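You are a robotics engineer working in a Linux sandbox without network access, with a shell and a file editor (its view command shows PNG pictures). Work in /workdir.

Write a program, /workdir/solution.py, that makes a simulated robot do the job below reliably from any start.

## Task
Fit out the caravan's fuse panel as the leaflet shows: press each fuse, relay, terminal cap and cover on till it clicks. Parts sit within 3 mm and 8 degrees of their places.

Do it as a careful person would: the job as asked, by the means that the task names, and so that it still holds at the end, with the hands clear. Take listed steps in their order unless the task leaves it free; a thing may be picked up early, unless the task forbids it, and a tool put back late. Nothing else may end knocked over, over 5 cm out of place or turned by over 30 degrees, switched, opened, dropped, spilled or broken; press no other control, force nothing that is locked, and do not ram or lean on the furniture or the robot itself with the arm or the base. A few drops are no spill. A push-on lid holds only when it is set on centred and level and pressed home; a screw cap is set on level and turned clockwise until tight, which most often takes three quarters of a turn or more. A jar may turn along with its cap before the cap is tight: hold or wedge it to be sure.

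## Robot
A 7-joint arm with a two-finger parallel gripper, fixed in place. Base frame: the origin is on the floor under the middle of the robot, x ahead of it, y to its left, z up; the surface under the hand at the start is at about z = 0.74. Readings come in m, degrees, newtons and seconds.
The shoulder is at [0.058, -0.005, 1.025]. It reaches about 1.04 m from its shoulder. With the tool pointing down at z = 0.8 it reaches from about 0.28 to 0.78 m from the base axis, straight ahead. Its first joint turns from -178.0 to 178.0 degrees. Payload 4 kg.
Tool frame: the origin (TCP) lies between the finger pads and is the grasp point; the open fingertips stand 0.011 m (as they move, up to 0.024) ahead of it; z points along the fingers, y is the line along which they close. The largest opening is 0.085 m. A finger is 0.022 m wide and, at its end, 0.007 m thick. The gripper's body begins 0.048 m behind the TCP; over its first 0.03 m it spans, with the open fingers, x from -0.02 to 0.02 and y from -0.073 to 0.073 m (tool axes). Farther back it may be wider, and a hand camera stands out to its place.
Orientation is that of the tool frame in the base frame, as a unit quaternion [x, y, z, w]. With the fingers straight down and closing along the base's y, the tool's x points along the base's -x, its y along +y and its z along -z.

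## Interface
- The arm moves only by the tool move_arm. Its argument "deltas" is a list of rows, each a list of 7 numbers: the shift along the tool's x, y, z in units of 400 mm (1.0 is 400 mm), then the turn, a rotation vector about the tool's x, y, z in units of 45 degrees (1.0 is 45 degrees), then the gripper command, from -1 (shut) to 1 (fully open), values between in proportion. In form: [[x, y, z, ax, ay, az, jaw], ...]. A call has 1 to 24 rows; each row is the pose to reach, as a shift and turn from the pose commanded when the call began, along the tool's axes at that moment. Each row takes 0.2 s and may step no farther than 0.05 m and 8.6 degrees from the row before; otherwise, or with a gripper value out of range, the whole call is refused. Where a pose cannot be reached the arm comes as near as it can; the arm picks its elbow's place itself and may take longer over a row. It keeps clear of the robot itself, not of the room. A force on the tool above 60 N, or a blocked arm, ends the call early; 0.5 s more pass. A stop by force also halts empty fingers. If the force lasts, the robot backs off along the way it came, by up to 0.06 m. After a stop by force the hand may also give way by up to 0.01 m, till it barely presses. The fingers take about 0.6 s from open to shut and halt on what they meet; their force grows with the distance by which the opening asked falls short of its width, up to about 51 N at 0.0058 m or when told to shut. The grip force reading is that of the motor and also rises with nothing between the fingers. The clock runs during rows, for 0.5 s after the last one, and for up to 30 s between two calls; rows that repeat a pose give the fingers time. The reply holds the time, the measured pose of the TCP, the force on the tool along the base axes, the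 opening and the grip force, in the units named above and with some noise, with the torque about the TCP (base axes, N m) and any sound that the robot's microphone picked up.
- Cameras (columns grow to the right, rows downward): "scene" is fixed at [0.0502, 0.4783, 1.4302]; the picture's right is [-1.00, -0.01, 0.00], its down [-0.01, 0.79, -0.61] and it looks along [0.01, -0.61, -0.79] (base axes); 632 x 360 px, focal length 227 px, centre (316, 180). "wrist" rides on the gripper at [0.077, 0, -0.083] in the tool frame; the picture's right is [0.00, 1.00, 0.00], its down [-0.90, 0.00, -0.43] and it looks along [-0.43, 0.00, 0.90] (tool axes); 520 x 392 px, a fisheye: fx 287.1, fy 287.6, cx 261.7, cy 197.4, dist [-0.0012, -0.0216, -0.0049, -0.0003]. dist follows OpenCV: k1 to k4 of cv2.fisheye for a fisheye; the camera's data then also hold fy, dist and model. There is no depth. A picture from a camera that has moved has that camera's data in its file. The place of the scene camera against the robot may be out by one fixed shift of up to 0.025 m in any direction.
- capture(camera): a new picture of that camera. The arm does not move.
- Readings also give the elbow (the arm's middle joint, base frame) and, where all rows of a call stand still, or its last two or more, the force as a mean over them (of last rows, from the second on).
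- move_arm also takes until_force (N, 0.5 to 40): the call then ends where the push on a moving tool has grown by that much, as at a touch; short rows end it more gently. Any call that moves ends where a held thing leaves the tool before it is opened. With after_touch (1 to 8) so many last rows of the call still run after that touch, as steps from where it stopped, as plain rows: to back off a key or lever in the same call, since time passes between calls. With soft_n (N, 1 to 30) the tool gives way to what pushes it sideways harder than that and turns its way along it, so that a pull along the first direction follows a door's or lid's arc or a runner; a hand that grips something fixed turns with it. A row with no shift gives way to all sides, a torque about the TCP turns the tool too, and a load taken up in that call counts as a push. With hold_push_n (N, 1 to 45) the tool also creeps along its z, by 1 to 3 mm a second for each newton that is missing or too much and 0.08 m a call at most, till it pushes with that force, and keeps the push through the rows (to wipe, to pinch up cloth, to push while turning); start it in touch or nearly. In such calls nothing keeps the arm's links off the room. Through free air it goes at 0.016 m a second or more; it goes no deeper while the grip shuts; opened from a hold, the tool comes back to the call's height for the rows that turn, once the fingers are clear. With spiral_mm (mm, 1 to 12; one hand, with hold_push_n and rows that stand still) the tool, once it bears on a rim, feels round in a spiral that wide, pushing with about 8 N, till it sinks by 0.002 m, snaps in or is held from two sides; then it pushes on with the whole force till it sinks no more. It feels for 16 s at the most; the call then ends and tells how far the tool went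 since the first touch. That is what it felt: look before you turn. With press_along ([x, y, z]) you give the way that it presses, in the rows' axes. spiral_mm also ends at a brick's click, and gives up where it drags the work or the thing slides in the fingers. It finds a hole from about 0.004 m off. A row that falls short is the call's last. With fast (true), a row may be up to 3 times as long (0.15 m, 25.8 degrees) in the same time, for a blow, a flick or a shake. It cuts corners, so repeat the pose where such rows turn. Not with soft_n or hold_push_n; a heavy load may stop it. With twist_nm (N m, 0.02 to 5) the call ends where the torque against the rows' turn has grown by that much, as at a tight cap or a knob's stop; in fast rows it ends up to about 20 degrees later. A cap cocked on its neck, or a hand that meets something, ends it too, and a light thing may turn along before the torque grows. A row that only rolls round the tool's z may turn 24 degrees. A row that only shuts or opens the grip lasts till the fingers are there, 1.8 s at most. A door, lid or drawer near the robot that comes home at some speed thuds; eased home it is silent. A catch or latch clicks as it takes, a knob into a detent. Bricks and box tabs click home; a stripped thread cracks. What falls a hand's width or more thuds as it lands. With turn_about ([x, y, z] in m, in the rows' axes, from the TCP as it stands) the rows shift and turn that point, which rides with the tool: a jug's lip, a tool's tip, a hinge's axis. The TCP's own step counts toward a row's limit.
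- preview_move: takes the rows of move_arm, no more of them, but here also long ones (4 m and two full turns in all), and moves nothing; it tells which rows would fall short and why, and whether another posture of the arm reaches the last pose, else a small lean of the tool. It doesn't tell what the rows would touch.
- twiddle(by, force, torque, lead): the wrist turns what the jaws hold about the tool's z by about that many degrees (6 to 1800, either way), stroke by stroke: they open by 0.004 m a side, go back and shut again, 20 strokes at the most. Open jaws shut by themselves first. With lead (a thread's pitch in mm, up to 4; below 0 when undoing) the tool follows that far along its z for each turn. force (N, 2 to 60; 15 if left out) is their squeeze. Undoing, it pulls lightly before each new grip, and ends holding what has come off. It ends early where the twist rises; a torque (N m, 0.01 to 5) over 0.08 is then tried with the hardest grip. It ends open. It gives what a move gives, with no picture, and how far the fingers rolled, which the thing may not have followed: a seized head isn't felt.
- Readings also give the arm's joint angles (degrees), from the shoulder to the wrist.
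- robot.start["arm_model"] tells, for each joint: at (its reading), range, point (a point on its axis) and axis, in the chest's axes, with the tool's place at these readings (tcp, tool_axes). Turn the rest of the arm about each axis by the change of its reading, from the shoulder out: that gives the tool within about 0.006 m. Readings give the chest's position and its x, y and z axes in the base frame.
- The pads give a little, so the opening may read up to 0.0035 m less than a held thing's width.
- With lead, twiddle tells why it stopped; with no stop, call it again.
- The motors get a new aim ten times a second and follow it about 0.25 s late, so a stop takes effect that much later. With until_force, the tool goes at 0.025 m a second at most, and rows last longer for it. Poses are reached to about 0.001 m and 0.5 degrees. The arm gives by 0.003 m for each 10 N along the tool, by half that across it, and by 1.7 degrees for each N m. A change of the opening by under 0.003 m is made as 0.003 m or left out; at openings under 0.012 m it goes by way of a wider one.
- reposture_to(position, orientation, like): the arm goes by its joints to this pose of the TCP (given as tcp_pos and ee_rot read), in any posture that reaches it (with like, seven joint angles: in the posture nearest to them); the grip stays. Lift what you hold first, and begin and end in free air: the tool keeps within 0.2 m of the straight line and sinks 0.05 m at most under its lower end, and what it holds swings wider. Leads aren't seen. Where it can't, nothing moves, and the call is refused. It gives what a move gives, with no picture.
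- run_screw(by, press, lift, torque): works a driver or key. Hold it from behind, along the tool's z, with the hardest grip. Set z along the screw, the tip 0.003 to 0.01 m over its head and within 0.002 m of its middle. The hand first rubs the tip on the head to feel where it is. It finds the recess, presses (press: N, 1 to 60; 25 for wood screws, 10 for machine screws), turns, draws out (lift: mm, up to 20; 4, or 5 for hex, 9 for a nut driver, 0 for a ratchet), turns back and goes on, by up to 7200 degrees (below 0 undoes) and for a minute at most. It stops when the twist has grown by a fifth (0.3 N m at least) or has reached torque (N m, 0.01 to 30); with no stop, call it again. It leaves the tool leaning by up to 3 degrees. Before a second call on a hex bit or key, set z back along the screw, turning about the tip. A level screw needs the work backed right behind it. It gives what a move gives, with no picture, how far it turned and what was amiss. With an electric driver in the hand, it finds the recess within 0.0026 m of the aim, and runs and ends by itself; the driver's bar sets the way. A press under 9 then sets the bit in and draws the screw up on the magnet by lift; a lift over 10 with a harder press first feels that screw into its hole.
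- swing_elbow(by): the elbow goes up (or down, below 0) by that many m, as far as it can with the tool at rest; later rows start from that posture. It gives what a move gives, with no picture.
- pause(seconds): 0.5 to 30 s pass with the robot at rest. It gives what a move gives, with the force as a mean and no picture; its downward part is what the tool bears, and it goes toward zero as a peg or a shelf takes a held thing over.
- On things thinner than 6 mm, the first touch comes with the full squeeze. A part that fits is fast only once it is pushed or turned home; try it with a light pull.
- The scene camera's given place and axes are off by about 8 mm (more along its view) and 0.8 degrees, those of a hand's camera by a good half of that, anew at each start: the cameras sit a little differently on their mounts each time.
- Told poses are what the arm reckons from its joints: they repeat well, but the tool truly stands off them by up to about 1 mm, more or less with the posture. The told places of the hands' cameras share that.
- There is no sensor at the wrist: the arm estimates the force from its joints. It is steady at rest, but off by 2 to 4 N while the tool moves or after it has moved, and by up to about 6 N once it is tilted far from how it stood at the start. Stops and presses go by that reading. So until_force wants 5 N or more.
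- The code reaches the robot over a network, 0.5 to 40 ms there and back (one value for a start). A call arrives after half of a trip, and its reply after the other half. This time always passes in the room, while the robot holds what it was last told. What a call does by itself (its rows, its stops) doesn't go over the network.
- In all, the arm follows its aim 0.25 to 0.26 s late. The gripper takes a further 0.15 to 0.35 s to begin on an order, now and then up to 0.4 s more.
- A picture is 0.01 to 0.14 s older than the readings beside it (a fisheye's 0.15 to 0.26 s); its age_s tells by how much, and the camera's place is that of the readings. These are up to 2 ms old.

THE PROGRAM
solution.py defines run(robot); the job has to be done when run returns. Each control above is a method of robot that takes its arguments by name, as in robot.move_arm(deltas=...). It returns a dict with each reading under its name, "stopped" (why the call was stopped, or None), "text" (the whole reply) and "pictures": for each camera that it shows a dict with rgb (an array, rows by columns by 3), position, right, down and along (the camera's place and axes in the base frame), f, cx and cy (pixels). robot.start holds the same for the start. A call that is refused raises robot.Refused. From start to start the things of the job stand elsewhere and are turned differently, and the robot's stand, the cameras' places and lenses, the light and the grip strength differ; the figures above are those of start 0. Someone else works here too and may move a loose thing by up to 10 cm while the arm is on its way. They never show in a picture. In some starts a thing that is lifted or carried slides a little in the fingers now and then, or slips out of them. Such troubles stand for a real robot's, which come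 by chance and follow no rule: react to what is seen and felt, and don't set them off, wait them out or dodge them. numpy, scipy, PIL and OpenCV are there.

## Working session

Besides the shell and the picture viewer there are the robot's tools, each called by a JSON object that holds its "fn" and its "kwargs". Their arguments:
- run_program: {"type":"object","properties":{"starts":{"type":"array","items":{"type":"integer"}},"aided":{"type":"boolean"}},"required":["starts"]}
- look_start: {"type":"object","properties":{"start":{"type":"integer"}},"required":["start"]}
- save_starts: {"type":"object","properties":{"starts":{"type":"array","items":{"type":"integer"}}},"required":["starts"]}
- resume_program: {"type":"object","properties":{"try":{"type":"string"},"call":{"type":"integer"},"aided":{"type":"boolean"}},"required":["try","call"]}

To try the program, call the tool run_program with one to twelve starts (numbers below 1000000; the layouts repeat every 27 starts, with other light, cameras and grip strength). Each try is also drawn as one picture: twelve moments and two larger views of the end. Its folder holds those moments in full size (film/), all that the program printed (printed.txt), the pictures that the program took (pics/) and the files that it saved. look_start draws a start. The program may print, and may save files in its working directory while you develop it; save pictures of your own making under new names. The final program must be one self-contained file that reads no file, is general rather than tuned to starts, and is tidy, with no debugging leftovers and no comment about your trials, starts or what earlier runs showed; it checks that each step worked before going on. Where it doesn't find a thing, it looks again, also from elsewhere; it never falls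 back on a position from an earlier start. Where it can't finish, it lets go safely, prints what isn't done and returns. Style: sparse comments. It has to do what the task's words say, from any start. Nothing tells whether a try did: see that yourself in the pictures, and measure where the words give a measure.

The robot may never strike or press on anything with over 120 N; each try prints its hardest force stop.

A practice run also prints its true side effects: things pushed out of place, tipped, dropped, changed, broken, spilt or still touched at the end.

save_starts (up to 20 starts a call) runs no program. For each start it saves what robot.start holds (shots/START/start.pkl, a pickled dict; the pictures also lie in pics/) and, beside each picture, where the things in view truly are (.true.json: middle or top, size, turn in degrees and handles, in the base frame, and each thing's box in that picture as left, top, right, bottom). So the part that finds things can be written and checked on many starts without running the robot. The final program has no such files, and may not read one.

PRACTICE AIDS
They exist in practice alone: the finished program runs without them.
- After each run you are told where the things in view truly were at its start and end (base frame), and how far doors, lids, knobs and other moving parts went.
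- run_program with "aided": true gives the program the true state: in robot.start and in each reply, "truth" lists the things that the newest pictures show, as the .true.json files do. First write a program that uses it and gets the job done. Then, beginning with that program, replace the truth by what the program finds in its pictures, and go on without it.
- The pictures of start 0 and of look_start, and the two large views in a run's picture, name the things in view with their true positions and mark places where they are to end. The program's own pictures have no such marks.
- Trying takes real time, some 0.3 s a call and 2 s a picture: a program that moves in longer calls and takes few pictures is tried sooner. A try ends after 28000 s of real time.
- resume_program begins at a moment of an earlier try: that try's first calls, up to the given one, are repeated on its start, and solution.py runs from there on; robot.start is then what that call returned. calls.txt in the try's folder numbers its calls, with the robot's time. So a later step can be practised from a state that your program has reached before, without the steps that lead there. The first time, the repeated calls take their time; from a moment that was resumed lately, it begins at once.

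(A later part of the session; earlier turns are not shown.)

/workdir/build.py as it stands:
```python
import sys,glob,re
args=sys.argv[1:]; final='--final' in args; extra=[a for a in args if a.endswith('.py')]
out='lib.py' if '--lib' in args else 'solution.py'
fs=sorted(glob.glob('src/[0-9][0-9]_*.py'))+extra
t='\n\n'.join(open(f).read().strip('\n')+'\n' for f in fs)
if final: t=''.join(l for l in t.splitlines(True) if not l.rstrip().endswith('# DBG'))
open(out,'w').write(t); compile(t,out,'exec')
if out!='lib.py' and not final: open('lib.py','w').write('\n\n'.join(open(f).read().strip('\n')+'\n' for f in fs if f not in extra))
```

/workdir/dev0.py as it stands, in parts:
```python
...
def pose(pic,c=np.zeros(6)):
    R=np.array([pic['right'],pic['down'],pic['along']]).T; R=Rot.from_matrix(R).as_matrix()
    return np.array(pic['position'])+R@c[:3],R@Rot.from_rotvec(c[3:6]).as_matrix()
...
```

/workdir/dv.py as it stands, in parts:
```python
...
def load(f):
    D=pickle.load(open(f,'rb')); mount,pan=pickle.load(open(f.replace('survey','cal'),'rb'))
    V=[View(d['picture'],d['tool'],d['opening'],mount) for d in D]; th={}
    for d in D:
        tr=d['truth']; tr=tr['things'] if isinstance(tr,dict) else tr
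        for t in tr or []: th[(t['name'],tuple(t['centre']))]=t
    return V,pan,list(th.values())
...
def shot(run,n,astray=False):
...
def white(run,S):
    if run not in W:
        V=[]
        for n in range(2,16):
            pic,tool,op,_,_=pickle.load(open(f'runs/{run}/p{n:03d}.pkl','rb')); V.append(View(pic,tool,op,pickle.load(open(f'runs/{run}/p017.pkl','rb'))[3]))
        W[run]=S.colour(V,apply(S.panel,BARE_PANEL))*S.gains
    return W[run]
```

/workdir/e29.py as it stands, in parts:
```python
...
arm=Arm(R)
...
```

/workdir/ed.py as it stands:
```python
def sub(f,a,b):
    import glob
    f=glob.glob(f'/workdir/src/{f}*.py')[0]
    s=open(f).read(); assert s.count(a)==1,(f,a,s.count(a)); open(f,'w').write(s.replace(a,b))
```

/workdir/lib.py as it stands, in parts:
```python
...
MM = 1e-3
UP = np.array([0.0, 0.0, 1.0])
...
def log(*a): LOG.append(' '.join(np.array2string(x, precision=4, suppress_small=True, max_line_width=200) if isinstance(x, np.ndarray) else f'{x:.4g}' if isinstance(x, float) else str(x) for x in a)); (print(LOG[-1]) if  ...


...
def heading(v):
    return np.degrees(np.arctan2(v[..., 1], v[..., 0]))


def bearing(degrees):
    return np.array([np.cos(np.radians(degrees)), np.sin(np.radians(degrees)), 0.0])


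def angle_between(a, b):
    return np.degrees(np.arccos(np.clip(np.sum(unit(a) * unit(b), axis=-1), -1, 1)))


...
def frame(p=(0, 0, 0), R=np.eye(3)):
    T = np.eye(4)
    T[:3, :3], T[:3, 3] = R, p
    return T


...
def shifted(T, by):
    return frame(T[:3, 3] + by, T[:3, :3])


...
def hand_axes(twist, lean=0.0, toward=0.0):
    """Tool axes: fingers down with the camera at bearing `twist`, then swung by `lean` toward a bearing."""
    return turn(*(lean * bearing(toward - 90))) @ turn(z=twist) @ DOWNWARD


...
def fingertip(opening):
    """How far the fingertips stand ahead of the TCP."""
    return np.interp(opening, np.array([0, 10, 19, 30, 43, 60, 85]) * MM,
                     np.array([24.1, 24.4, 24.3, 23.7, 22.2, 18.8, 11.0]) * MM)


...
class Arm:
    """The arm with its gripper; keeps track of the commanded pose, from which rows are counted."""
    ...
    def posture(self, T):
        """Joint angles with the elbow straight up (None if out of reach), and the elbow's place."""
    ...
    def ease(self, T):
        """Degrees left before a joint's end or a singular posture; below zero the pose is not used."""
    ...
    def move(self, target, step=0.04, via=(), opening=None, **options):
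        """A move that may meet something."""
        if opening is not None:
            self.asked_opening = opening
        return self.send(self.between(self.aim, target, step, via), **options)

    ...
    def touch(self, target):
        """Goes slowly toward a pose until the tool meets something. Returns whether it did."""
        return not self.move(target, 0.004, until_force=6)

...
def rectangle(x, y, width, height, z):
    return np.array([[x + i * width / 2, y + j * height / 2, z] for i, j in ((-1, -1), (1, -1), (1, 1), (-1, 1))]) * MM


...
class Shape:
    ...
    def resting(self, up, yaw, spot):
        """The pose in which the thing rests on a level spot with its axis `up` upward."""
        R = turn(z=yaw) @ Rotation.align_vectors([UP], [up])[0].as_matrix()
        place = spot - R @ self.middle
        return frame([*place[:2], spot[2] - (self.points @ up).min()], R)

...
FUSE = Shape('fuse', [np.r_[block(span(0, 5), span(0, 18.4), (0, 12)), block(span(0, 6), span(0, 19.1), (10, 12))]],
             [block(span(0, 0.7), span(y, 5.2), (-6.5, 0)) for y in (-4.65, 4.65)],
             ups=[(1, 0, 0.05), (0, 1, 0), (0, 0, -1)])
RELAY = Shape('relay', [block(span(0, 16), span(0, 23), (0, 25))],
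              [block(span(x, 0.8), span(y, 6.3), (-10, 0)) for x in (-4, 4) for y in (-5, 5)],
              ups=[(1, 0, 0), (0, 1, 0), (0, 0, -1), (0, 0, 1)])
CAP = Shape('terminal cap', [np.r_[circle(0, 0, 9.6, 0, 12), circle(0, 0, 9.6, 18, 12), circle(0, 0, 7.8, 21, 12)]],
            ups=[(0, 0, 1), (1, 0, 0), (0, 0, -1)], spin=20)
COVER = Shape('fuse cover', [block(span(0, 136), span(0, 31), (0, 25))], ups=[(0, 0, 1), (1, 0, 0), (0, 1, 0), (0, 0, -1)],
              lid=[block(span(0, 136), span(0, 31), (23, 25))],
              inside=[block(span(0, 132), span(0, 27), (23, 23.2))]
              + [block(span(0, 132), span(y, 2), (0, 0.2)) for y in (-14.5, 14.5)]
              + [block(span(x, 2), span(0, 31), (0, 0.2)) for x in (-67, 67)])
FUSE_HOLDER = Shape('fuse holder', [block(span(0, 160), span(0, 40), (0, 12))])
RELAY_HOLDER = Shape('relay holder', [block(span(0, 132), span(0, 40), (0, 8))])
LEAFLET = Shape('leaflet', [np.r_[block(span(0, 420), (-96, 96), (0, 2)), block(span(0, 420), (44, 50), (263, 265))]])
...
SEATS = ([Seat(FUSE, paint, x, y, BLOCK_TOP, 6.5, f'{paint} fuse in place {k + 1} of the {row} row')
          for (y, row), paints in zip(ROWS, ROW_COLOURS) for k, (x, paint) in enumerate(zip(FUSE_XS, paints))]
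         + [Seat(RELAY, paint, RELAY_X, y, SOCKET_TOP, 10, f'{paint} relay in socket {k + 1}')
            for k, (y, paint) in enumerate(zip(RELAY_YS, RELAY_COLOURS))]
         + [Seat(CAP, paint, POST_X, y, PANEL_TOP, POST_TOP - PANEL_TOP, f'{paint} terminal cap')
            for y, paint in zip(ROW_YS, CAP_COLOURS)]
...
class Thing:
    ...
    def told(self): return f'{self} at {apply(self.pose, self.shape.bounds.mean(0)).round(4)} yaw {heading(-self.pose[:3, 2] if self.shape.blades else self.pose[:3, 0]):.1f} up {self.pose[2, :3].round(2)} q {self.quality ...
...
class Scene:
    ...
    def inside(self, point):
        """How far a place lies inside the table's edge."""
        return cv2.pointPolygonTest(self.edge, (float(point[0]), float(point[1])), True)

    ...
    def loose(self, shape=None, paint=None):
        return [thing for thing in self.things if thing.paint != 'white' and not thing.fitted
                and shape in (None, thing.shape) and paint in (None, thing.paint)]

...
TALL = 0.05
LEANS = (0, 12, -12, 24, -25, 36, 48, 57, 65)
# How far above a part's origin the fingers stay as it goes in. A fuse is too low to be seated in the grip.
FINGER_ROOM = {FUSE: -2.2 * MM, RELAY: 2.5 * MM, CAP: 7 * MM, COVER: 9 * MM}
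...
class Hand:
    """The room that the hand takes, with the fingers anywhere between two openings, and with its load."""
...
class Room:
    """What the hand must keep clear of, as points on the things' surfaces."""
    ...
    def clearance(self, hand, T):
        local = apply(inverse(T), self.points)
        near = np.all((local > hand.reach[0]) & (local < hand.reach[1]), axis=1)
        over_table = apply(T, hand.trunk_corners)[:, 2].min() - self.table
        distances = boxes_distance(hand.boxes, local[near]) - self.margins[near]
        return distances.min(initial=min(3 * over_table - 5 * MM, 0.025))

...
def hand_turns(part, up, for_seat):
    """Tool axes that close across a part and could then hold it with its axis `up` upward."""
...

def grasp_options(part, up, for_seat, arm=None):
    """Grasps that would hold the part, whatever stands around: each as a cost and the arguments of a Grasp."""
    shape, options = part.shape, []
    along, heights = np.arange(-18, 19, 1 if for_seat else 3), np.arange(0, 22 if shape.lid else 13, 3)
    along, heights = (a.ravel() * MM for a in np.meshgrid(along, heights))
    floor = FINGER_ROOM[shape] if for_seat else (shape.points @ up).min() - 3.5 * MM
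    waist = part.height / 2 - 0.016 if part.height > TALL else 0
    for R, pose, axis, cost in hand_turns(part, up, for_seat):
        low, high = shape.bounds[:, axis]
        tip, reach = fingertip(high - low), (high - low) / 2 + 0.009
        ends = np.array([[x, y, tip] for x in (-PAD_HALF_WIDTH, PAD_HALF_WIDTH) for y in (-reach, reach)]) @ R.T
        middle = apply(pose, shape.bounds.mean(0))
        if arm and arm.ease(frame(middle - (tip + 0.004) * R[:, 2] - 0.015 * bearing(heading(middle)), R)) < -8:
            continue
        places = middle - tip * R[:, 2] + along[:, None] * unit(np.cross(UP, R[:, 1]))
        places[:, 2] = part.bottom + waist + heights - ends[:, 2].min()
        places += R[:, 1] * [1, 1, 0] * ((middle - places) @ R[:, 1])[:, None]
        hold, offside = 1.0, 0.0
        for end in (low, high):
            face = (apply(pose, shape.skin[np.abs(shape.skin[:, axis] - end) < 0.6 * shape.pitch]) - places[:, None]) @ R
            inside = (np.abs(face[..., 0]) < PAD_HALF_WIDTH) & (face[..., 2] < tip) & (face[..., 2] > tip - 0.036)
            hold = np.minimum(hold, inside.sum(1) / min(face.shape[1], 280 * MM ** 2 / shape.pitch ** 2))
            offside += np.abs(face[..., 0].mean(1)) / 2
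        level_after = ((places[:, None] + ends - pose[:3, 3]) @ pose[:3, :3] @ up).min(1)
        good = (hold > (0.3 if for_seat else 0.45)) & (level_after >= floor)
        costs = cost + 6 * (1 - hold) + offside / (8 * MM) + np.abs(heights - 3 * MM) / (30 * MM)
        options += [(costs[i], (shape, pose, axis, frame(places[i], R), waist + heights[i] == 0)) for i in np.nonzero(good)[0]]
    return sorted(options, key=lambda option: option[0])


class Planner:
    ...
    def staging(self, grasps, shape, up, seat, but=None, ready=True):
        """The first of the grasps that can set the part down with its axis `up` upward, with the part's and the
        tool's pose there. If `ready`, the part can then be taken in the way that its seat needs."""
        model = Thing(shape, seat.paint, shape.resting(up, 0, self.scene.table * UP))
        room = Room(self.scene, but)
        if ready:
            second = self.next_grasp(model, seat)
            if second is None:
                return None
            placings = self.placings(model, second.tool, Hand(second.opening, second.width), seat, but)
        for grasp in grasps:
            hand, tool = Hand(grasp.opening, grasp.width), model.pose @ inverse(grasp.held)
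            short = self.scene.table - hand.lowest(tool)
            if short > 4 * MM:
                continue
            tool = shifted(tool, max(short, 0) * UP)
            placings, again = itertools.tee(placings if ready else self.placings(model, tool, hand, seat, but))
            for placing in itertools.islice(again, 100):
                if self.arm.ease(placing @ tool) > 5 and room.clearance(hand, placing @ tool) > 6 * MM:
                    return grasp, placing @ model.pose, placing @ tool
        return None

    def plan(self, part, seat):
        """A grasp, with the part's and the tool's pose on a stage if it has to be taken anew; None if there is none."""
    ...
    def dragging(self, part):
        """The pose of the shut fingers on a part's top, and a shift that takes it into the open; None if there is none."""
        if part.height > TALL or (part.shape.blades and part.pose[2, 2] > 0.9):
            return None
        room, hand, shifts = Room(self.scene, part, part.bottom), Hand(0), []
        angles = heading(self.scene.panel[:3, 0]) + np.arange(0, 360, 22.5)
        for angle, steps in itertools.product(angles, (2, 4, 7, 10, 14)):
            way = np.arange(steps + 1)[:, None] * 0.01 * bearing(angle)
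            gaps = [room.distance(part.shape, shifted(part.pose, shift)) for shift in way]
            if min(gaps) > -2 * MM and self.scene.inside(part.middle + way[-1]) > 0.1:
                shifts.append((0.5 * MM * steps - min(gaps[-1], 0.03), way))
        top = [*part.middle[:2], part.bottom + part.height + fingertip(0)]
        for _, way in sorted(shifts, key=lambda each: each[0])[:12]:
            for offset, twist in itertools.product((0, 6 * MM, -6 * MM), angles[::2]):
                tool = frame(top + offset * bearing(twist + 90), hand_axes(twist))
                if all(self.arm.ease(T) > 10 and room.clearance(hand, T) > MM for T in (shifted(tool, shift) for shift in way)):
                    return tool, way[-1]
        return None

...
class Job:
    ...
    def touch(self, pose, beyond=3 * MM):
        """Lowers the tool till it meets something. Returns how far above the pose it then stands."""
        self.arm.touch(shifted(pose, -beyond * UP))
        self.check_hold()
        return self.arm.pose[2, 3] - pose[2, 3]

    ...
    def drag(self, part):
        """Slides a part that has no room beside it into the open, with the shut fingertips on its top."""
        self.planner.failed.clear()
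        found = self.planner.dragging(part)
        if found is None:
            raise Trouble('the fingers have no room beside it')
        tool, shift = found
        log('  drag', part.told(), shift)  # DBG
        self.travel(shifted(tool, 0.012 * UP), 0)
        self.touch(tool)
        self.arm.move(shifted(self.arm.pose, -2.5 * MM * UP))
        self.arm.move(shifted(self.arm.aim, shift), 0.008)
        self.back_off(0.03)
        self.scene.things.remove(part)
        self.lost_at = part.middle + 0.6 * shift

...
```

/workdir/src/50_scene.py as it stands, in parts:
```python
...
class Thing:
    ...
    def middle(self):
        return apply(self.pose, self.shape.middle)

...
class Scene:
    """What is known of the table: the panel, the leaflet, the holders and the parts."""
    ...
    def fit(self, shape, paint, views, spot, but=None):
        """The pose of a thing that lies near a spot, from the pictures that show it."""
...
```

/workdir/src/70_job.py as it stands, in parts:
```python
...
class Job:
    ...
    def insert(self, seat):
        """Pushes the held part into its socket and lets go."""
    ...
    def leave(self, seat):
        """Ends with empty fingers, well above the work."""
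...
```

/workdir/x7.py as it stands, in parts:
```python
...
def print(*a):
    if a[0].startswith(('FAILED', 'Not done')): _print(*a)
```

```bash
cd /workdir && cat > /tmp/p4.py <<'EOF'
import sys; sys.path.insert(0,'/workdir')
from ed import sub
sub('60', """def grasp_options(part, up, for_seat, arm=None):""", """def let_fall(shape, up):
    \"\"\"From how high a part may be released with its axis `up` upward, and stay so.\"\"\"
    return 11 * MM if shape is FUSE and up @ shape.ups[0] > 0.9 else 3.5 * MM


def grasp_options(part, up, for_seat, arm=None):""")
sub('60', "    floor = FINGER_ROOM[shape] if for_seat else (shape.points @ up).min() - 3.5 * MM\n",
 "    floor, fall = (FINGER_ROOM[shape], 0) if for_seat else ((shape.points @ up).min() - 3.5 * MM, let_fall(shape, up) - 3.5 * MM)\n")
sub('60', "(level_after >= floor)", "(level_after >= floor - fall)")
sub('60', "np.abs(heights - 3 * MM) / (30 * MM)\n", "np.abs(heights - 3 * MM) / (30 * MM)\n        costs += np.maximum(floor - level_after, 0) / (2 * MM)\n")
sub('60', "if short > 4 * MM:", "if short > let_fall(shape, up) + 0.5 * MM:")
sub('60', """        room, hand, shifts = Room(self.scene, part, part.bottom), Hand(0), []
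""", """        room, hand, shifts = Room(self.scene, part, part.bottom), Hand(0), []
        outward = heading(part.middle - self.arm.shoulder)
""")
sub('60', """                shifts.append((0.5 * MM * steps - min(gaps[-1], 0.03), way))
        top = [*part.middle[:2], part.bottom + part.height + fingertip(0)]
""", """                too_far = max(np.linalg.norm((part.middle + way[-1] - self.arm.shoulder)[:2]) - 0.72, 0)
                shifts.append((0.5 * MM * steps - min(gaps[-1], 0.03) + too_far, way))
        top, tips = [*part.middle[:2], part.bottom + part.height], rectangle(0, 0, 22, 14, fingertip(0) / MM)
""")
sub('60', """            for offset, twist in itertools.product((0, 6 * MM, -6 * MM), angles[::2]):
                tool = frame(top + offset * bearing(twist + 90), hand_axes(twist))
""", """            for lean, offset, twist in itertools.product((0, 25, 40, 52, 62), (0, 6 * MM, -6 * MM), angles[::2]):
                R = hand_axes(outward if lean else twist, lean, outward)
                lowest = np.average(tips @ R.T, 0, tips @ R[2] < (tips @ R[2]).min() + MM)
                tool = frame(top + offset * bearing(twist + 90) - lowest, R)
""")
EOF
python3 /tmp/p4.py; grep -n "def rectangle" -A4 src/30*; python3 build.py --lib; cat e29.py
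```

```text
19:def rectangle(x, y, width, height, z):
20-    return np.array([[x + i * width / 2, y + j * height / 2, z] for i, j in ((-1, -1), (1, -1), (1, 1), (-1, 1))]) * MM
21-
22-
23-def circle(x, y, radius, z, n=24):
from dv import *
import lib
class R: start=pickle.load(open(sorted(glob.glob('shots/*/start.pkl'))[0],'rb'))
lg=lib.log; lib.log=lambda *a:None
arm=Arm(R)
for run,n,k,spot,astray in [('027_start16',30,1,(0.588,-0.371),0),('027_start16',32,1,(0.588,-0.371),0),('027_start16',34,1,(0.588,-0.371),0)]:
    VS=[shot(run,n+j,bool(astray)) for j in (0,1)]; S=VS[0][1]; V=[v for v,_ in VS]; spot=np.array([*spot,0.74]); seat=SEATS[k]
    S.update(V,spot,0.07); print(run,n)
    for t in S.loose(paint=seat.paint):
        if np.linalg.norm((t.middle-spot)[:2])<0.05:
            P=Planner(arm,S); t0=time.time(); p=P.plan(t,seat); t1=time.time(); d=P.dragging(t)
            print('  ',t.told(),'| plan',p is not None,round(t1-t0,1),'| drag',d and (d[0][:3,3].round(3),(d[1]@S.panel[:3,:3]).round(3)),round(time.time()-t1,1))
```

```bash
cd /workdir && cat > /tmp/p5.py <<'EOF'
import sys; sys.path.insert(0,'/workdir')
from ed import sub
sub('60', """        for _, way in sorted(shifts, key=lambda each: each[0])[:12]:
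            for lean, offset, twist in itertools.product((0, 25, 40, 52, 62), (0, 6 * MM, -6 * MM), angles[::2]):
                R = hand_axes(outward if lean else twist, lean, outward)
                lowest = np.average(tips @ R.T, 0, tips @ R[2] < (tips @ R[2]).min() + MM)
                tool = frame(top + offset * bearing(twist + 90) - lowest, R)
""", """        turns = [hand_axes(twist) for twist in angles[::2]] + [hand_axes(outward, lean, outward) for lean in (25, 40, 52, 62)]
        for _, way in sorted(shifts, key=lambda each: each[0])[:12]:
            for offset, R in itertools.product((0, 6 * MM, -6 * MM), turns):
                lowest = np.average(tips @ R.T, 0, tips @ R[2] < (tips @ R[2]).min() + MM)
                tool = frame(top + offset * R[:, 1] - lowest, R)
""")
EOF
python3 /tmp/p5.py; python3 build.py --lib; cat > e36.py <<'EOF'
from dv import *
import lib
class R: start=pickle.load(open(sorted(glob.glob('shots/*/start.pkl'))[0],'rb'))
lib.log=lambda *a:None
arm=Arm(R)
v,S=shot('031_start96',160); P=Planner(arm,S); t=S.loose(COVER)[0]; print(t.told())
for dr in (0,0.02,0.04,0.06,-0.03,-0.06):
    u=Thing(COVER,'clear',shifted(t.pose,dr*bearing(30))); S.things=[x for x in S.things if x.fitted or x.paint!='clear']+[u]
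    t0=time.time(); p=P.plan(u,SEATS[16]); t1=time.time(); d=P.dragging(u)
    print(dr,round(S.inside(u.middle),3),'plan',p is not None,round(t1-t0,1),'drag',d and (d[0][:3,3].round(3),round(angle_between(d[0][:3,2],-UP)),round(arm.ease(d[0])),d[1].round(3)),round(time.time()-t1,1))
v,S=shot('031_start91',97); P=Planner(arm,S); t=min(S.loose(FUSE,'yellow'),key=lambda t:np.linalg.norm(t.middle-[.393,.038,.746])); print(t.told())
for pos in ((.393,.038),(.7,.05),(.45,-.3)):
  for yaw in (0,45,90):
    t.pose=FUSE.resting(FUSE.ups[2],yaw,np.array([*pos,S.table])); t0=time.time(); g,stage,put=P.plan(t,SEATS[8])
    print(pos,yaw,g.shape.name,'axis',g.axis,'lean',round(angle_between(g.tool[:3,2],-UP)),'->',round(angle_between(put[:3,2],-UP)),'up',stage[2,:3].round(2),'drop',round(((put@g.held)[2,3]-stage[2,3])/MM,1),'cost',round(g.cost,1),round(time.time()-t0,1))
EOF
python3 e36.py
```

```text
clear fuse cover at [0.8724 0.475  0.7525] yaw 147.5 up [0. 0. 1.] q 1.00 n 0
0 0.1 plan False 0.2 drag None 1.1
0.02 0.083 plan False 0.2 drag None 0.9
0.04 0.065 plan False 0.2 drag None 1.1
0.06 0.047 plan False 0.2 drag None 1.1
-0.03 0.127 plan False 0.2 drag None 1.3
-0.06 0.153 plan True 0.4 drag None 1.3
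yellow fuse at [0.392  0.0366 0.7492] yaw 8.2 up [ 0.  0. -1.] q 1.00 n 0
(0.393, 0.038) 0 fuse axis 0 lean 25 -> 65 up [0. 1. 0.] drop 3.4 cost 3.8 0.5
(0.393, 0.038) 45 fuse axis 0 lean 25 -> 65 up [0. 1. 0.] drop 3.4 cost 3.6 0.7
(0.393, 0.038) 90 fuse axis 1 lean 65 -> 28 up [1.   0.   0.05] drop 5.5 cost 6.5 1.1
(0.7, 0.05) 0 fuse axis 0 lean 27 -> 65 up [0. 1. 0.] drop 0.4 cost 9.6 0.7
(0.7, 0.05) 45 fuse axis 0 lean 25 -> 65 up [0. 1. 0.] drop 0.4 cost 4.8 0.6
(0.7, 0.05) 90 fuse axis 0 lean 12 -> 12 up [ 0.  0. -1.] drop 0.0 cost 2.9 4.8
(0.45, -0.3) 0 fuse axis 0 lean 25 -> 65 up [0. 1. 0.] drop 3.4 cost 3.6 0.4
(0.45, -0.3) 45 fuse axis 1 lean 65 -> 28 up [1.   0.   0.05] drop 5.5 cost 6.5 0.9
(0.45, -0.3) 90 fuse axis 0 lean 25 -> 65 up [0. 1. 0.] drop 3.4 cost 4.1 0.5
```

```bash
cd /workdir && cat > e37.py <<'EOF'
from dv import *
import lib
class R: start=pickle.load(open(sorted(glob.glob('shots/*/start.pkl'))[0],'rb'))
lib.log=lambda *a:None
arm=Arm(R); print(arm.upper_arm,arm.forearm,arm.hand)
for r in (0.86,0.9,0.92,0.945,0.97,0.99):
    out=[]
    for lean in (25,40,52,62,70):
        Rr=hand_axes(30,lean,30); tips=rectangle(0,0,22,14,24.1); low=np.average(tips@Rr.T,0,tips@Rr[2]<(tips@Rr[2]).min()+MM)
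        T=frame(arm.shoulder*[1,1,0]+r*bearing(30)+0.765*UP-low,Rr); q=arm.posture(T)[0]
        out.append((round(arm.ease(T)),None if q is None else (round(q[3]),round(q[5]))))
    print(r,out)
t=Thing(FUSE,'yellow',FUSE.resting(FUSE.ups[2],0,np.array([.393,.038,.74])))
print([(round(angle_between(R[:,2],-UP)),axis,round(c,1)) for R,_,axis,c in hand_turns(t,FUSE.ups[0],False)])
O=grasp_options(t,FUSE.ups[0],False); print(len(O),[(round(c,1),a[2],round(angle_between(a[3][:3,2],-UP))) for c,a in O[:20]])
EOF
python3 e37.py
```

```text
0.4207644399999999 0.31433701 0.3094999999999999
0.86 [(-3, (13, 61)), (8, (55, 18)), (-100, (70, 7)), (-100, (77, 27)), (-100, (80, 41))]
0.9 [(-90, None), (18, (39, 28)), (-10, (58, 0)), (-100, (66, 19)), (-100, (70, 34))]
0.92 [(-90, None), (12, (28, 34)), (-5, (51, 5)), (-100, (60, 15)), (-100, (64, 30))]
0.945 [(-90, None), (-90, None), (1, (41, 11)), (-100, (52, 10)), (-100, (56, 25))]
0.97 [(-90, None), (-90, None), (9, (27, 19)), (-100, (42, 4)), (-100, (48, 19))]
0.99 [(-90, None), (-90, None), (-90, None), (-8, (32, 2)), (-100, (39, 14))]
[(65, 1, np.float64(1.9)), (65, 1, np.float64(3.6)), (67, 1, np.float64(5.4)), (67, 1, np.float64(5.4)), (65, 1, np.float64(3.6)), (65, 1, np.float64(1.9)), (65, 1, np.float64(3.6)), (67, 1, np.float64(5.4)), (67, 1, np.float64(5.4)), (65, 1, np.float64(3.6))]
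10 [(np.float64(5.7), 1, 65), (np.float64(5.7), 1, 65), (np.float64(6.5), 1, 65), (np.float64(6.5), 1, 65), (np.float64(8.1), 1, 65), (np.float64(8.1), 1, 65), (np.float64(10.7), 1, 65), (np.float64(10.7), 1, 65), (np.float64(10.7), 1, 65), (np.float64(10.7), 1, 65)]
```

```bash
cd /workdir && cat > /tmp/p6.py <<'EOF'
import sys; sys.path.insert(0,'/workdir')
from ed import sub
sub('60', "LEANS = (0, 12, -12, 24, -25, 36, 48, 57, 65)", "LEANS = (0, 12, -12, 24, -28, 36, 48, 57, 65)")
sub('60', "for lean in (25, 40, 52, 62)]", "for lean in range(20, 61, 4)]")
sub('60', "for _, way in sorted(shifts, key=lambda each: each[0])[:12]:", "for _, way in sorted(shifts, key=lambda each: each[0])[:12 if distance < 0.8 else 30]:")
sub('60', "        outward = heading(part.middle - self.arm.shoulder)\n", "        outward, distance = heading(part.middle - self.arm.shoulder), np.linalg.norm((part.middle - self.arm.shoulder)[:2])\n")
sub('60', """                if all(self.arm.ease(T) > 10 and room.clearance(hand, T) > MM for T in (shifted(tool, shift) for shift in way)):
""", """                poses = [shifted(tool, shift) for shift in way]
                if all(self.arm.ease(T) > 3 for T in poses) and all(room.clearance(hand, T) > MM for T in poses):
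""")
sub('60', "self.scene.inside(part.middle + way[-1]) > 0.1:", "self.scene.inside(part.middle + way[-1]) > min(0.1, self.scene.inside(part.middle)):")
EOF
python3 /tmp/p6.py; python3 build.py --lib; python3 e36.py
```

```text
clear fuse cover at [0.8724 0.475  0.7525] yaw 147.5 up [0. 0. 1.] q 1.00 n 0
0 0.1 plan False 0.3 drag (array([0.865, 0.471, 0.79 ]), 44, 9, array([-0.129,  0.053,  0.   ])) 1.3
0.02 0.083 plan False 0.3 drag (array([0.881, 0.48 , 0.789]), 48, 7, array([-0.037, -0.015,  0.   ])) 1.4
0.04 0.065 plan False 0.3 drag None 1.4
0.06 0.047 plan False 0.3 drag None 1.3
-0.03 0.127 plan False 0.3 drag (array([0.842, 0.457, 0.791]), 36, 4, array([-0.14, -0.  ,  0.  ])) 1.2
-0.06 0.153 plan True 0.4 drag (array([0.817, 0.443, 0.791]), 32, 12, array([-0.129, -0.054,  0.   ])) 1.0
yellow fuse at [0.392  0.0366 0.7492] yaw 8.2 up [ 0.  0. -1.] q 1.00 n 0
(0.393, 0.038) 0 fuse axis 1 lean 28 -> 65 up [1.   0.   0.05] drop 7.1 cost 10.2 1.7
(0.393, 0.038) 45 fuse axis 1 lean 28 -> 65 up [1.   0.   0.05] drop 7.1 cost 6.9 2.0
(0.393, 0.038) 90 fuse axis 1 lean 65 -> 28 up [1.   0.   0.05] drop 5.5 cost 6.5 1.1
(0.7, 0.05) 0 fuse axis 0 lean 30 -> 62 up [0. 1. 0.] drop 0.2 cost 10.6 0.7
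(0.7, 0.05) 45 fuse axis 1 lean 28 -> 65 up [1.   0.   0.05] drop 7.1 cost 6.8 2.0
(0.7, 0.05) 90 fuse axis 0 lean 12 -> 12 up [ 0.  0. -1.] drop 0.0 cost 2.9 1.4
(0.45, -0.3) 0 fuse axis 1 lean 28 -> 65 up [1.   0.   0.05] drop 7.1 cost 6.9 2.0
(0.45, -0.3) 45 fuse axis 1 lean 65 -> 28 up [1.   0.   0.05] drop 5.5 cost 6.5 1.1
(0.45, -0.3) 90 fuse axis 1 lean 28 -> 65 up [1.   0.   0.05] drop 7.1 cost 6.4 2.0
```

```bash
cd /workdir && python3 - <<'EOF'
from ed import sub
sub('60', "[:12 if distance < 0.8 else 30]:", "[:30]:")
sub('60', "        outward, distance = heading(part.middle - self.arm.shoulder), np.linalg.norm((part.middle - self.arm.shoulder)[:2])\n", "        outward = heading(part.middle - self.arm.shoulder)\n")
EOF
cat mkres.py; grep -n "capture" runs/031_start96/calls.txt | sed -n '155,158p' | cut -c1-120;  grep -n "capture" runs/031_start91/calls.txt | sed -n '62,64p' | cut -c1-120; head -3 runs/031_start96/calls.txt | cut -c1-150
```

```text
# mkres.py RUN SHOT FIRST_SEAT [LAST_SEAT] : writes xr.py, which restores the scene of that picture instead of get_bearings
import sys,pickle,glob,base64,numpy as np
run,n,k=sys.argv[1],int(sys.argv[2]),int(sys.argv[3]); k1=int(sys.argv[4])+1 if len(sys.argv)>4 else 17
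pic,tool,op,mount,sc=pickle.load(open(glob.glob(f'runs/{run}*')[0]+f'/p{n:03d}.pkl','rb'))
data=(mount.tolist(),sc[0].tolist(),sc[1].tolist(),sc[2].tolist(),[(a,b,c.tolist(),d) for a,b,c,d in sc[3]])
open('xr.py','w').write(f'''
DATA = {data!r}
def restored(self):
    SH = {{s.name: s for s in (FUSE, RELAY, CAP, COVER, FUSE_HOLDER, RELAY_HOLDER, LEAFLET)}}
    self.mount = np.array(DATA[0]); S = self.scene = Scene.__new__(Scene)
    S.panel, S.gains, S.edge = np.array(DATA[1]), np.array(DATA[2], np.float32), np.array(DATA[3], np.float32); S.table = S.panel[2, 3]
    S.things = [Thing(SH[a], b, np.array(c)) for a, b, c, d in DATA[4] if not d]
    for seat in ALL_SEATS[:{k}]:
        S.things.append(Thing(seat.shape, seat.paint, S.panel @ frame(seat.place))); S.things[-1].fitted = True
    self.planner = Planner(self.arm, S)
Job.get_bearings = restored
ALL_SEATS = list(SEATS); SEATS[:] = SEATS[{k}:{k1}]
''')
994:994 1295.0 s capture
996:996 1299.1 s capture
998:998 1300.5 s capture
1002:1002 1305.3 s capture
418:418 553.0 s capture
420:420 554.4 s capture
422:422 556.6 s capture
1 8.7 s reposture_to
2 9.0 s capture
3 11.0 s move_arm
```

```bash
cd /workdir && cat > mkres.py <<'EOF'
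# mkres.py RUN SHOT FIRST_SEAT [LAST_SEAT] : writes xr.py, which restores the scene of that picture instead of get_bearings
from dv import *
run,n,k=sys.argv[1],int(sys.argv[2]),int(sys.argv[3]); k1=int(sys.argv[4])+1 if len(sys.argv)>4 else 17
pic,tool,op,mount,sc=pickle.load(open(f'runs/{run}/p{n:03d}.pkl','rb')); S=shot(run,n)[1]
data=(mount.tolist(),sc[0].tolist(),sc[1].tolist(),sc[2].tolist(),[(a,b,c.tolist(),d) for a,b,c,d in sc[3]],S.white.tolist())
open('xr.py','w').write(f'''
DATA = {data!r}
def restored(self):
    SH = {{s.name: s for s in (FUSE, RELAY, CAP, COVER, FUSE_HOLDER, RELAY_HOLDER, LEAFLET)}}
    self.mount = np.array(DATA[0]); S = self.scene = Scene.__new__(Scene)
    S.panel, S.gains, S.edge = np.array(DATA[1]), np.array(DATA[2], np.float32), np.array(DATA[3], np.float32); S.table = S.panel[2, 3]
    S.white, S.hunches, S.cover_astray, S.misjudged = np.array(DATA[5], np.float32), [], False, None
    S.things = [Thing(SH[a], b, np.array(c)) for a, b, c, d in DATA[4] if not d]
    for seat in SEATS[:{k}]:
        S.things.append(Thing(seat.shape, seat.paint, S.panel @ frame(seat.place))); S.things[-1].fitted = seat
    self.planner = Planner(self.arm, S)
    for seat in SEATS[{k}:{k1}]:
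        log('SEAT', seat.name, self.arm.reply['time_s']); print(seat.name, self.fit(seat))
    self.leave(seat)
    return []
Job.run = restored
''')
EOF
python3 build.py --lib && python3 mkres.py 031_start96 158 16 && python3 build.py xr.py; grep "  over" runs/031_start9[0-9]/log.txt runs/031_start10*/log.txt | awk '{for(i=1;i<=NF;i++) if($i=="q") print $3,$4,$(i+1)}' | sort | awk '{k=$1" "$2; a[k]=a[k]" "$3} END{for(k in a) print k":"a[k]}' | cut -c1-230; grep -A40 "  over" runs/031_start9[0-9]/log.txt | grep "top felt" | awk '{print $NF}' | tr '\n' ' '
```

```text
yellow fuse: 0.53 0.54 0.54 0.55 0.55 0.56 0.56 0.56 0.56 0.57 0.58 0.58 0.58 0.59 0.59 0.60 0.60 0.61 0.61 0.62 0.62 0.63 0.65 0.77
black terminal: nan nan nan nan nan nan nan nan nan nan nan nan
red fuse: 0.69 0.73 0.73 0.75 0.76 0.77 0.77 0.77 0.78 0.79 0.79 0.79 0.79 0.79 0.80 0.80 0.81 0.82 0.82 0.83 0.83 0.83 0.83 0.85 0.85 0.86 0.86 0.86 0.86 0.87 0.87 0.87 0.87 0.89 0.89 0.89
purple relay: 0.90 0.91 0.92 0.92 0.93 0.93 0.93 0.93 0.93 0.94 0.95 0.97
orange fuse: 0.77 0.77 0.80 0.81 0.82 0.82 0.83 0.83 0.84 0.85 0.85 0.85 0.86 0.86 0.86 0.88 0.88 0.88 0.88 0.89 0.89 0.89 0.89 0.90
black relay: nan nan nan nan nan nan nan nan nan nan nan nan nan nan nan nan nan nan nan nan nan nan nan nan
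blue fuse: 0.51 0.60 0.66 0.67 0.68 0.70 0.70 0.71 0.75 0.76 0.79 0.79 0.81 0.85 0.86 0.87 0.91 0.92 0.93 0.94 0.94 0.94 0.94 0.95
green fuse: 0.75 0.77 0.77 0.79 0.83 0.86 0.88 0.89 0.90 0.90 0.92 0.92
red terminal: nan nan nan nan nan nan nan nan nan nan nan nan
-0.2 1 0.1 -0.3 0.1 -0.1 1 0 -1.11e-13 0.5 0.2 0.1 -0.3 0.1 -0.4 -0.2 0.7 0.6 0.3 0.3 0.5 -1.11e-13 -0.2 -0.1 -1 -0.8 -0.9 -0.7 -1.11e-13 -0.1 0.1 0 0.1 -0.2 -0.1 -0.2 -0.3 0.4 -0.4 -0.4 
```

{"fn": "resume_program", "kwargs": {"try": "031_start96", "call": 1002}}

```text
start 96: the program ran to its end; ended at 1423 s after 78 calls; force stops 0; side effects: none; picture: runs/032_start96/film.png
truly, at the start (base frame, m): orange fuse middle [0.727, 0.157, 0.743], turned -173.0 degrees; blue fuse middle [0.474, 0.095, 0.743], turned -173.0 degrees; yellow fuse middle [0.583, -0.405, 0.743], turned 25.0 degrees; blue fuse middle [0.799, -0.195, 0.743], turned -79.0 degrees; green fuse middle [0.524, 0.37, 0.743], turned 43.0 degrees; orange fuse middle [0.772, -0.259, 0.743], turned -122.0 degrees; yellow fuse middle [0.476, 0.282, 0.743], turned -29.0 degrees; red fuse middle [0.472, 0.17, 0.743], turned 68.0 degrees; black relay middle [0.498, -0.219, 0.748], turned 7.0 degrees; purple relay middle [0.703, -0.058, 0.748], turned -154.0 degrees; black relay middle [0.652, -0.381, 0.748], turned 41.0 degrees; red terminal cap middle [0.623, -0.082, 0.751], turned -180.0 degrees; black terminal cap middle [0.723, -0.137, 0.751], turned 15.0 degrees; fuse cover middle [0.674, 0.359, 0.752], turned 69.0 degrees; fuse cover middle [0.82, 0.4, 0.752], turned 147.0 degrees; fuse holder middle [0.575, -0.185, 0.746], turned -90.0 degrees
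truly, at the end (base frame, m): 
cover of the front row False
Every part has clicked home.
```

```bash
cd /workdir && cut -c1-175 runs/032_start96/log.txt | head -60
```

```text
    t1305.3 [0.8748, 0.4363, 0.8153] F[-1.2, -1.7, -2.3] w0.0848 g0.0 q[28, 75, 4, 33, -11, 27, 9]  
SEAT cover of the front row 1305
    t1306.1 [0.8748, 0.4362, 0.8155] F[-1.1, -1.6, -2.2] w0.0848 g0.0 q[28, 75, 4, 33, -11, 27, 9]  
   picture 1
    t1307.5 [0.8404, 0.4971, 0.816] F[-1.0, -1.3, -2.1] w0.0848 g0.0 q[35, 75, 9, 33, -10, 28, 0]  
   picture 2
   seen clear fuse cover at [0.8722 0.4752 0.7525] yaw 147.5 up [0. 0. 1.] q 0.80 n 19391
  drag clear fuse cover at [0.8722 0.4752 0.7525] yaw 147.5 up [0. 0. 1.] q 0.80 n 19391 [-0.1294  0.0533  0.    ]
    t1311.8 [0.8652, 0.4709, 0.8017] F[-0.4, -1.8, -2.0] w0.0 g42.9 q[32, 79, 7, 25, -10, 32, 4]  
    t1313.1 [0.8649, 0.4709, 0.787] F[-0.2, -1.7, -1.0] w0.0 g43.0 q[32, 80, 7, 25, -10, 31, 4]  
    t1314.0 [0.8647, 0.4707, 0.7841] F[-0.4, -1.1, -1.2] w0.0 g43.3 q[32, 81, 7, 25, -10, 30, 4]  
    t1318.1 [0.7357, 0.5243, 0.7858] F[0.7, -2.5, 0.9] w0.0 g43.2 q[46, 67, 14, 59, -10, 12, -6]  
    t1319.2 [0.736, 0.5246, 0.8153] F[-1.7, 0.4, -2.4] w0.0 g44.0 q[46, 64, 14, 59, -10, 14, -6]  
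    t1322.0 [0.7983, 0.5299, 0.8262] F[-0.6, -2.3, -2.6] w0.0853 g0.2 q[44, 72, 27, 41, -42, 27, -60]  
   picture 3
    t1323.4 [0.7582, 0.5866, 0.8254] F[0.3, -2.7, -2.1] w0.0853 g0.1 q[51, 74, 32, 39, -40, 28, -70]  
   picture 4
   seen clear fuse cover at [0.7969 0.5039 0.7525] yaw -31.9 up [ 0.  0. -1.] q 0.88 n 22410
  drag clear fuse cover at [0.7969 0.5039 0.7525] yaw -31.9 up [ 0.  0. -1.] q 0.88 n 22410 [-0.0533 -0.1294  0.    ]
    t1326.5 [0.7583, 0.5869, 0.838] F[0.5, -0.6, -1.5] w0.0853 g0.1 q[51, 73, 33, 39, -39, 29, -71]  
    t1329.2 [0.7922, 0.5009, 0.8112] F[-2.2, 0.7, -2.2] w0.0 g43.9 q[38, 73, 15, 34, -20, 39, 8]  
    t1329.9 [0.7927, 0.5017, 0.8035] F[-1.0, -2.7, -0.3] w0.0 g42.9 q[38, 74, 15, 33, -20, 38, 7]  
    t1331.2 [0.7921, 0.5012, 0.7878] F[-1.0, -0.5, -1.3] w0.0 g43.0 q[38, 75, 15, 34, -20, 37, 8]  
    t1332.0 [0.7924, 0.5014, 0.7856] F[-0.8, -0.6, -1.6] w0.0 g43.5 q[38, 75, 15, 34, -20, 36, 8]  
    t1336.1 [0.7383, 0.3723, 0.7862] F[0.9, -1.0, -3.8] w0.0 g43.2 q[27, 58, 0, 74, -19, 13, 25]  
    t1337.2 [0.7385, 0.3721, 0.8158] F[-0.4, -1.4, -3.3] w0.0 g43.2 q[28, 56, 2, 73, -19, 16, 24]  
    t1338.8 [0.7495, 0.3765, 0.7962] F[1.0, 0.2, -2.1] w0.0853 g0.0 q[31, 66, 10, 44, -13, 51, 9]  
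    t1339.5 [0.7494, 0.3765, 0.7963] F[0.9, 0.2, -2.0] w0.0853 g0.0 q[31, 66, 10, 44, -13, 50, 9]  
   picture 5
    t1341.5 [0.7135, 0.4361, 0.7966] F[0.0, -0.6, -3.9] w0.0853 g0.0 q[38, 66, 12, 44, -12, 50, 2]  
   picture 6
   seen clear fuse cover at [0.7958 0.4968 0.7525] yaw -33.5 up [0. 0. 1.] q 0.77 n 23761
    t1346.2 [0.8, 0.5193, 0.8263] F[-1.4, -1.2, -1.7] w0.0853 g0.0 q[42, 71, 22, 44, -35, 24, -62]  
   picture 7
    t1347.6 [0.7606, 0.5773, 0.8263] F[-2.6, -3.2, -1.9] w0.0853 g0.0 q[49, 72, 28, 41, -34, 26, -72]  
   picture 8
   seen clear fuse cover at [0.7948 0.4977 0.7525] yaw 146.6 up [ 0.  0. -1.] q 0.87 n 22225
  drag clear fuse cover at [0.7948 0.4977 0.7525] yaw 146.6 up [ 0.  0. -1.] q 0.87 n 22225 [-0.0988 -0.0992  0.    ]
    t1350.8 [0.7605, 0.5771, 0.838] F[-0.1, -1.9, -3.2] w0.0853 g0.1 q[49, 71, 28, 41, -34, 27, -72]  
    t1353.8 [0.7919, 0.4963, 0.812] F[-0.2, -1.1, -1.9] w0.0 g41.3 q[36, 76, 13, 23, -15, 49, 4]  
    t1354.5 [0.7923, 0.4961, 0.8034] F[-0.4, -1.3, -2.7] w0.0 g41.1 q[36, 77, 13, 23, -15, 48, 4]  
    t1356.5 [0.7918, 0.4954, 0.7884] F[-0.6, -0.9, -0.9] w0.0 g41.1 q[36, 78, 13, 24, -15, 47, 4]  
    t1357.2 [0.7916, 0.4957, 0.7863] F[-0.1, -1.8, -0.7] w0.0 g40.7 q[36, 78, 13, 24, -15, 47, 4]  
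    t1361.5 [0.6924, 0.3963, 0.7863] F[-1.1, -1.0, -3.7] w0.0 g40.9 q[34, 56, 5, 76, -18, 16, 17]  
    t1363.4 [0.6927, 0.397, 0.8158] F[-0.1, -2.5, -4.1] w0.0 g41.7 q[35, 53, 6, 76, -18, 20, 16]  
    t1364.4 [0.722, 0.387, 0.7956] F[-2.0, -0.7, -1.7] w0.0848 g0.9 q[32, 63, 6, 51, -9, 46, 8]  
    t1365.1 [0.7221, 0.3872, 0.7955] F[-2.1, -0.9, -1.7] w0.0848 g0.0 q[32, 63, 6, 51, -9, 46, 8]  
   picture 9
    t1367.1 [0.6845, 0.4462, 0.7965] F[-0.3, -0.4, -3.1] w0.0848 g0.0 q[39, 63, 8, 51, -8, 46, 1]  
   picture 10
   seen clear fuse cover at [0.7935 0.495  0.7525] yaw -32.5 up [ 0.  0. -1.] q 0.88 n 18564
    t1370.8 [0.7971, 0.5167, 0.8259] F[-1.0, -1.6, -2.2] w0.0848 g0.0 q[42, 70, 20, 45, -33, 24, -62]  
   picture 11
    t1372.8 [0.7581, 0.5751, 0.8275] F[0.1, -2.3, -1.6] w0.0848 g0.0 q[49, 71, 26, 43, -32, 25, -72]  
   picture 12
   seen clear fuse cover at [0.7919 0.4946 0.7525] yaw -33.6 up [ 0.  0. -1.] q 0.89 n 22176
  drag clear fuse cover at [0.7919 0.4946 0.7525] yaw -33.6 up [ 0.  0. -1.] q 0.89 n 22176 [-0.0988 -0.0992  0.    ]
    t1375.8 [0.758, 0.5748, 0.8381] F[-0.7, -1.4, -3.8] w0.0848 g0.1 q[49, 70, 26, 43, -32, 26, -72]  
    t1379.2 [0.7886, 0.4937, 0.8121] F[0.1, -1.5, -2.6] w0.0 g42.1 q[36, 75, 11, 26, -12, 48, 3]  
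    t1380.7 [0.7892, 0.4928, 0.8023] F[-0.6, -2.6, -1.3] w0.0 g42.5 q[36, 76, 11, 26, -12, 47, 4]  
```

```bash
cd /workdir && python3 - <<'EOF'
from ed import sub
sub('60', """        outward = heading(part.middle - self.arm.shoulder)
""", """        outward = heading(part.middle - self.arm.shoulder)

        def too_far(point):
            return max(np.linalg.norm((point - self.arm.shoulder)[:2]) - 0.72, 0)

""")
sub('60', """                too_far = max(np.linalg.norm((part.middle + way[-1] - self.arm.shoulder)[:2]) - 0.72, 0)
                shifts.append((0.5 * MM * steps - min(gaps[-1], 0.03) + too_far, way))
        top, tips = [*part.middle[:2], part.bottom + part.height], rectangle(0, 0, 22, 14, fingertip(0) / MM)
""", """                shifts.append((0.5 * MM * steps - min(gaps[-1], 0.03) + too_far(part.middle + way[-1]), way))
        ends = (0, -0.05, 0.05) if part.shape is COVER else (0,)  # drawn by one end, a far cover swings round toward the arm
        top = [*min((part.middle + end * part.pose[:3, 0] for end in ends), key=too_far)[:2], part.bottom + part.height]
        tips = rectangle(0, 0, 22, 14, fingertip(0) / MM)
""")
sub('70', """        self.touch(tool)
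        self.arm.move(shifted(self.arm.pose, -2.5 * MM * UP))""", """        self.touch(tool, part.height / 2)
        self.arm.move(shifted(self.arm.pose, -2.5 * MM * UP))""")
EOF
python3 build.py --lib; cat > e36.py <<'EOF'
from dv import *
import lib
class R: start=pickle.load(open(sorted(glob.glob('shots/*/start.pkl'))[0],'rb'))
lib.log=lambda *a:None
arm=Arm(R)
v,S=shot('031_start96',160); P=Planner(arm,S); t=S.loose(COVER)[0]; print(t.told())
for dr,yaw,up in ((0,147,0),(0.03,147,3),(0.0,120,3),(-0.03,120,3),(0,60,3),(0,30,3),(0,30,0),(0.03,30,0),(-0.03,75,0),(-0.03,75,3),(-0.05,90,3)):
    u=Thing(COVER,'clear',COVER.resting(COVER.ups[up],yaw,np.array([*t.middle[:2],S.table])+dr*bearing(30))); S.things=[x for x in S.things if x.fitted or x.paint!='clear']+[u]
    t0=time.time(); p=P.plan(u,SEATS[16]); t1=time.time(); d=P.dragging(u)
    print(dr,yaw,up,'plan',p is not None,round(t1-t0,1),'drag',d and (d[0][:3,3].round(3),round(angle_between(d[0][:3,2],-UP)),round(arm.ease(d[0])),d[1].round(3)),round(time.time()-t1,1))
EOF
python3 e36.py; python3 build.py xr.py
```

```text
clear fuse cover at [0.8724 0.475  0.7525] yaw 147.5 up [0. 0. 1.] q 1.00 n 0
0 147 0 plan False 0.3 drag (array([0.824, 0.499, 0.791]), 40, 12, array([-0.1, -0. ,  0. ])) 1.2
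0.03 147 3 plan False 0.2 drag (array([0.847, 0.512, 0.789]), 48, 13, array([-0.065,  0.027,  0.   ])) 1.3
0.0 120 3 plan False 0.2 drag (array([0.865, 0.471, 0.79 ]), 44, 9, array([-0.129,  0.053,  0.   ])) 1.2
-0.03 120 3 plan False 0.2 drag (array([0.842, 0.457, 0.791]), 36, 4, array([-0.14, -0.  ,  0.  ])) 1.2
0 60 3 plan True 0.9 drag (array([0.84 , 0.434, 0.791]), 36, 14, array([-0.14, -0.  ,  0.  ])) 1.2
0 30 3 plan True 0.7 drag (array([0.826, 0.448, 0.791]), 32, 4, array([-0.129, -0.054,  0.   ])) 1.1
0 30 0 plan True 0.6 drag (array([0.826, 0.448, 0.791]), 32, 4, array([-0.129, -0.054,  0.   ])) 1.1
0.03 30 0 plan True 0.5 drag (array([0.849, 0.461, 0.791]), 40, 11, array([-0.1, -0. ,  0. ])) 1.2
-0.03 75 0 plan True 0.8 drag (array([0.831, 0.41 , 0.791]), 32, 15, array([-0.129, -0.054,  0.   ])) 1.1
-0.03 75 3 plan True 0.5 drag (array([0.831, 0.41 , 0.791]), 32, 15, array([-0.129, -0.054,  0.   ])) 1.1
-0.05 90 3 plan True 0.6 drag (array([0.828, 0.399, 0.791]), 28, 6, array([-0.129, -0.054,  0.   ])) 1.1
```

{"fn": "resume_program", "kwargs": {"try": "031_start96", "call": 1002}}

```text
start 96: the program ran to its end; ended at 1408 s after 64 calls; force stops 0; side effects: none; picture: runs/033_start96/film.png
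truly, at the start (base frame, m): orange fuse middle [0.727, 0.157, 0.743], turned -173.0 degrees; blue fuse middle [0.474, 0.095, 0.743], turned -173.0 degrees; yellow fuse middle [0.583, -0.405, 0.743], turned 25.0 degrees; blue fuse middle [0.799, -0.195, 0.743], turned -79.0 degrees; green fuse middle [0.524, 0.37, 0.743], turned 43.0 degrees; orange fuse middle [0.772, -0.259, 0.743], turned -122.0 degrees; yellow fuse middle [0.476, 0.282, 0.743], turned -29.0 degrees; red fuse middle [0.472, 0.17, 0.743], turned 68.0 degrees; black relay middle [0.498, -0.219, 0.748], turned 7.0 degrees; purple relay middle [0.703, -0.058, 0.748], turned -154.0 degrees; black relay middle [0.652, -0.381, 0.748], turned 41.0 degrees; red terminal cap middle [0.623, -0.082, 0.751], turned -180.0 degrees; black terminal cap middle [0.723, -0.137, 0.751], turned 15.0 degrees; fuse cover middle [0.674, 0.359, 0.752], turned 69.0 degrees; fuse cover middle [0.82, 0.4, 0.752], turned 147.0 degrees; fuse holder middle [0.575, -0.185, 0.746], turned -90.0 degrees
truly, at the end (base frame, m): red fuse middle [0.57, 0.104, 0.779], turned 90.0 degrees; orange fuse middle [0.629, 0.182, 0.779], turned 90.0 degrees; blue fuse middle [0.629, 0.156, 0.779], turned -90.0 degrees; red fuse middle [0.63, 0.13, 0.779], turned -90.0 degrees; yellow fuse middle [0.57, 0.13, 0.779], turned -90.0 degrees; blue fuse middle [0.57, 0.208, 0.779], turned 90.0 degrees; green fuse middle [0.57, 0.182, 0.779], turned -90.0 degrees; orange fuse middle [0.57, 0.156, 0.779], turned -90.0 degrees; yellow fuse middle [0.63, 0.104, 0.778], turned -90.0 degrees; red fuse middle [0.63, 0.208, 0.779], turned -90.0 degrees; black relay middle [0.644, 0.048, 0.787], turned -90.0 degrees; purple relay middle [0.6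, 0.048, 0.787], turned -90.0 degrees; black relay middle [0.556, 0.048, 0.787], turned -90.0 degrees; red terminal cap middle [0.63, -0.008, 0.779], turned 166.0 degrees; black terminal cap middle [0.57, -0.008, 0.779], turned -13.0 degrees; fuse cover middle [0.63, 0.156, 0.781], turned 90.0 degrees
cover of the front row True
Every part has clicked home.
```

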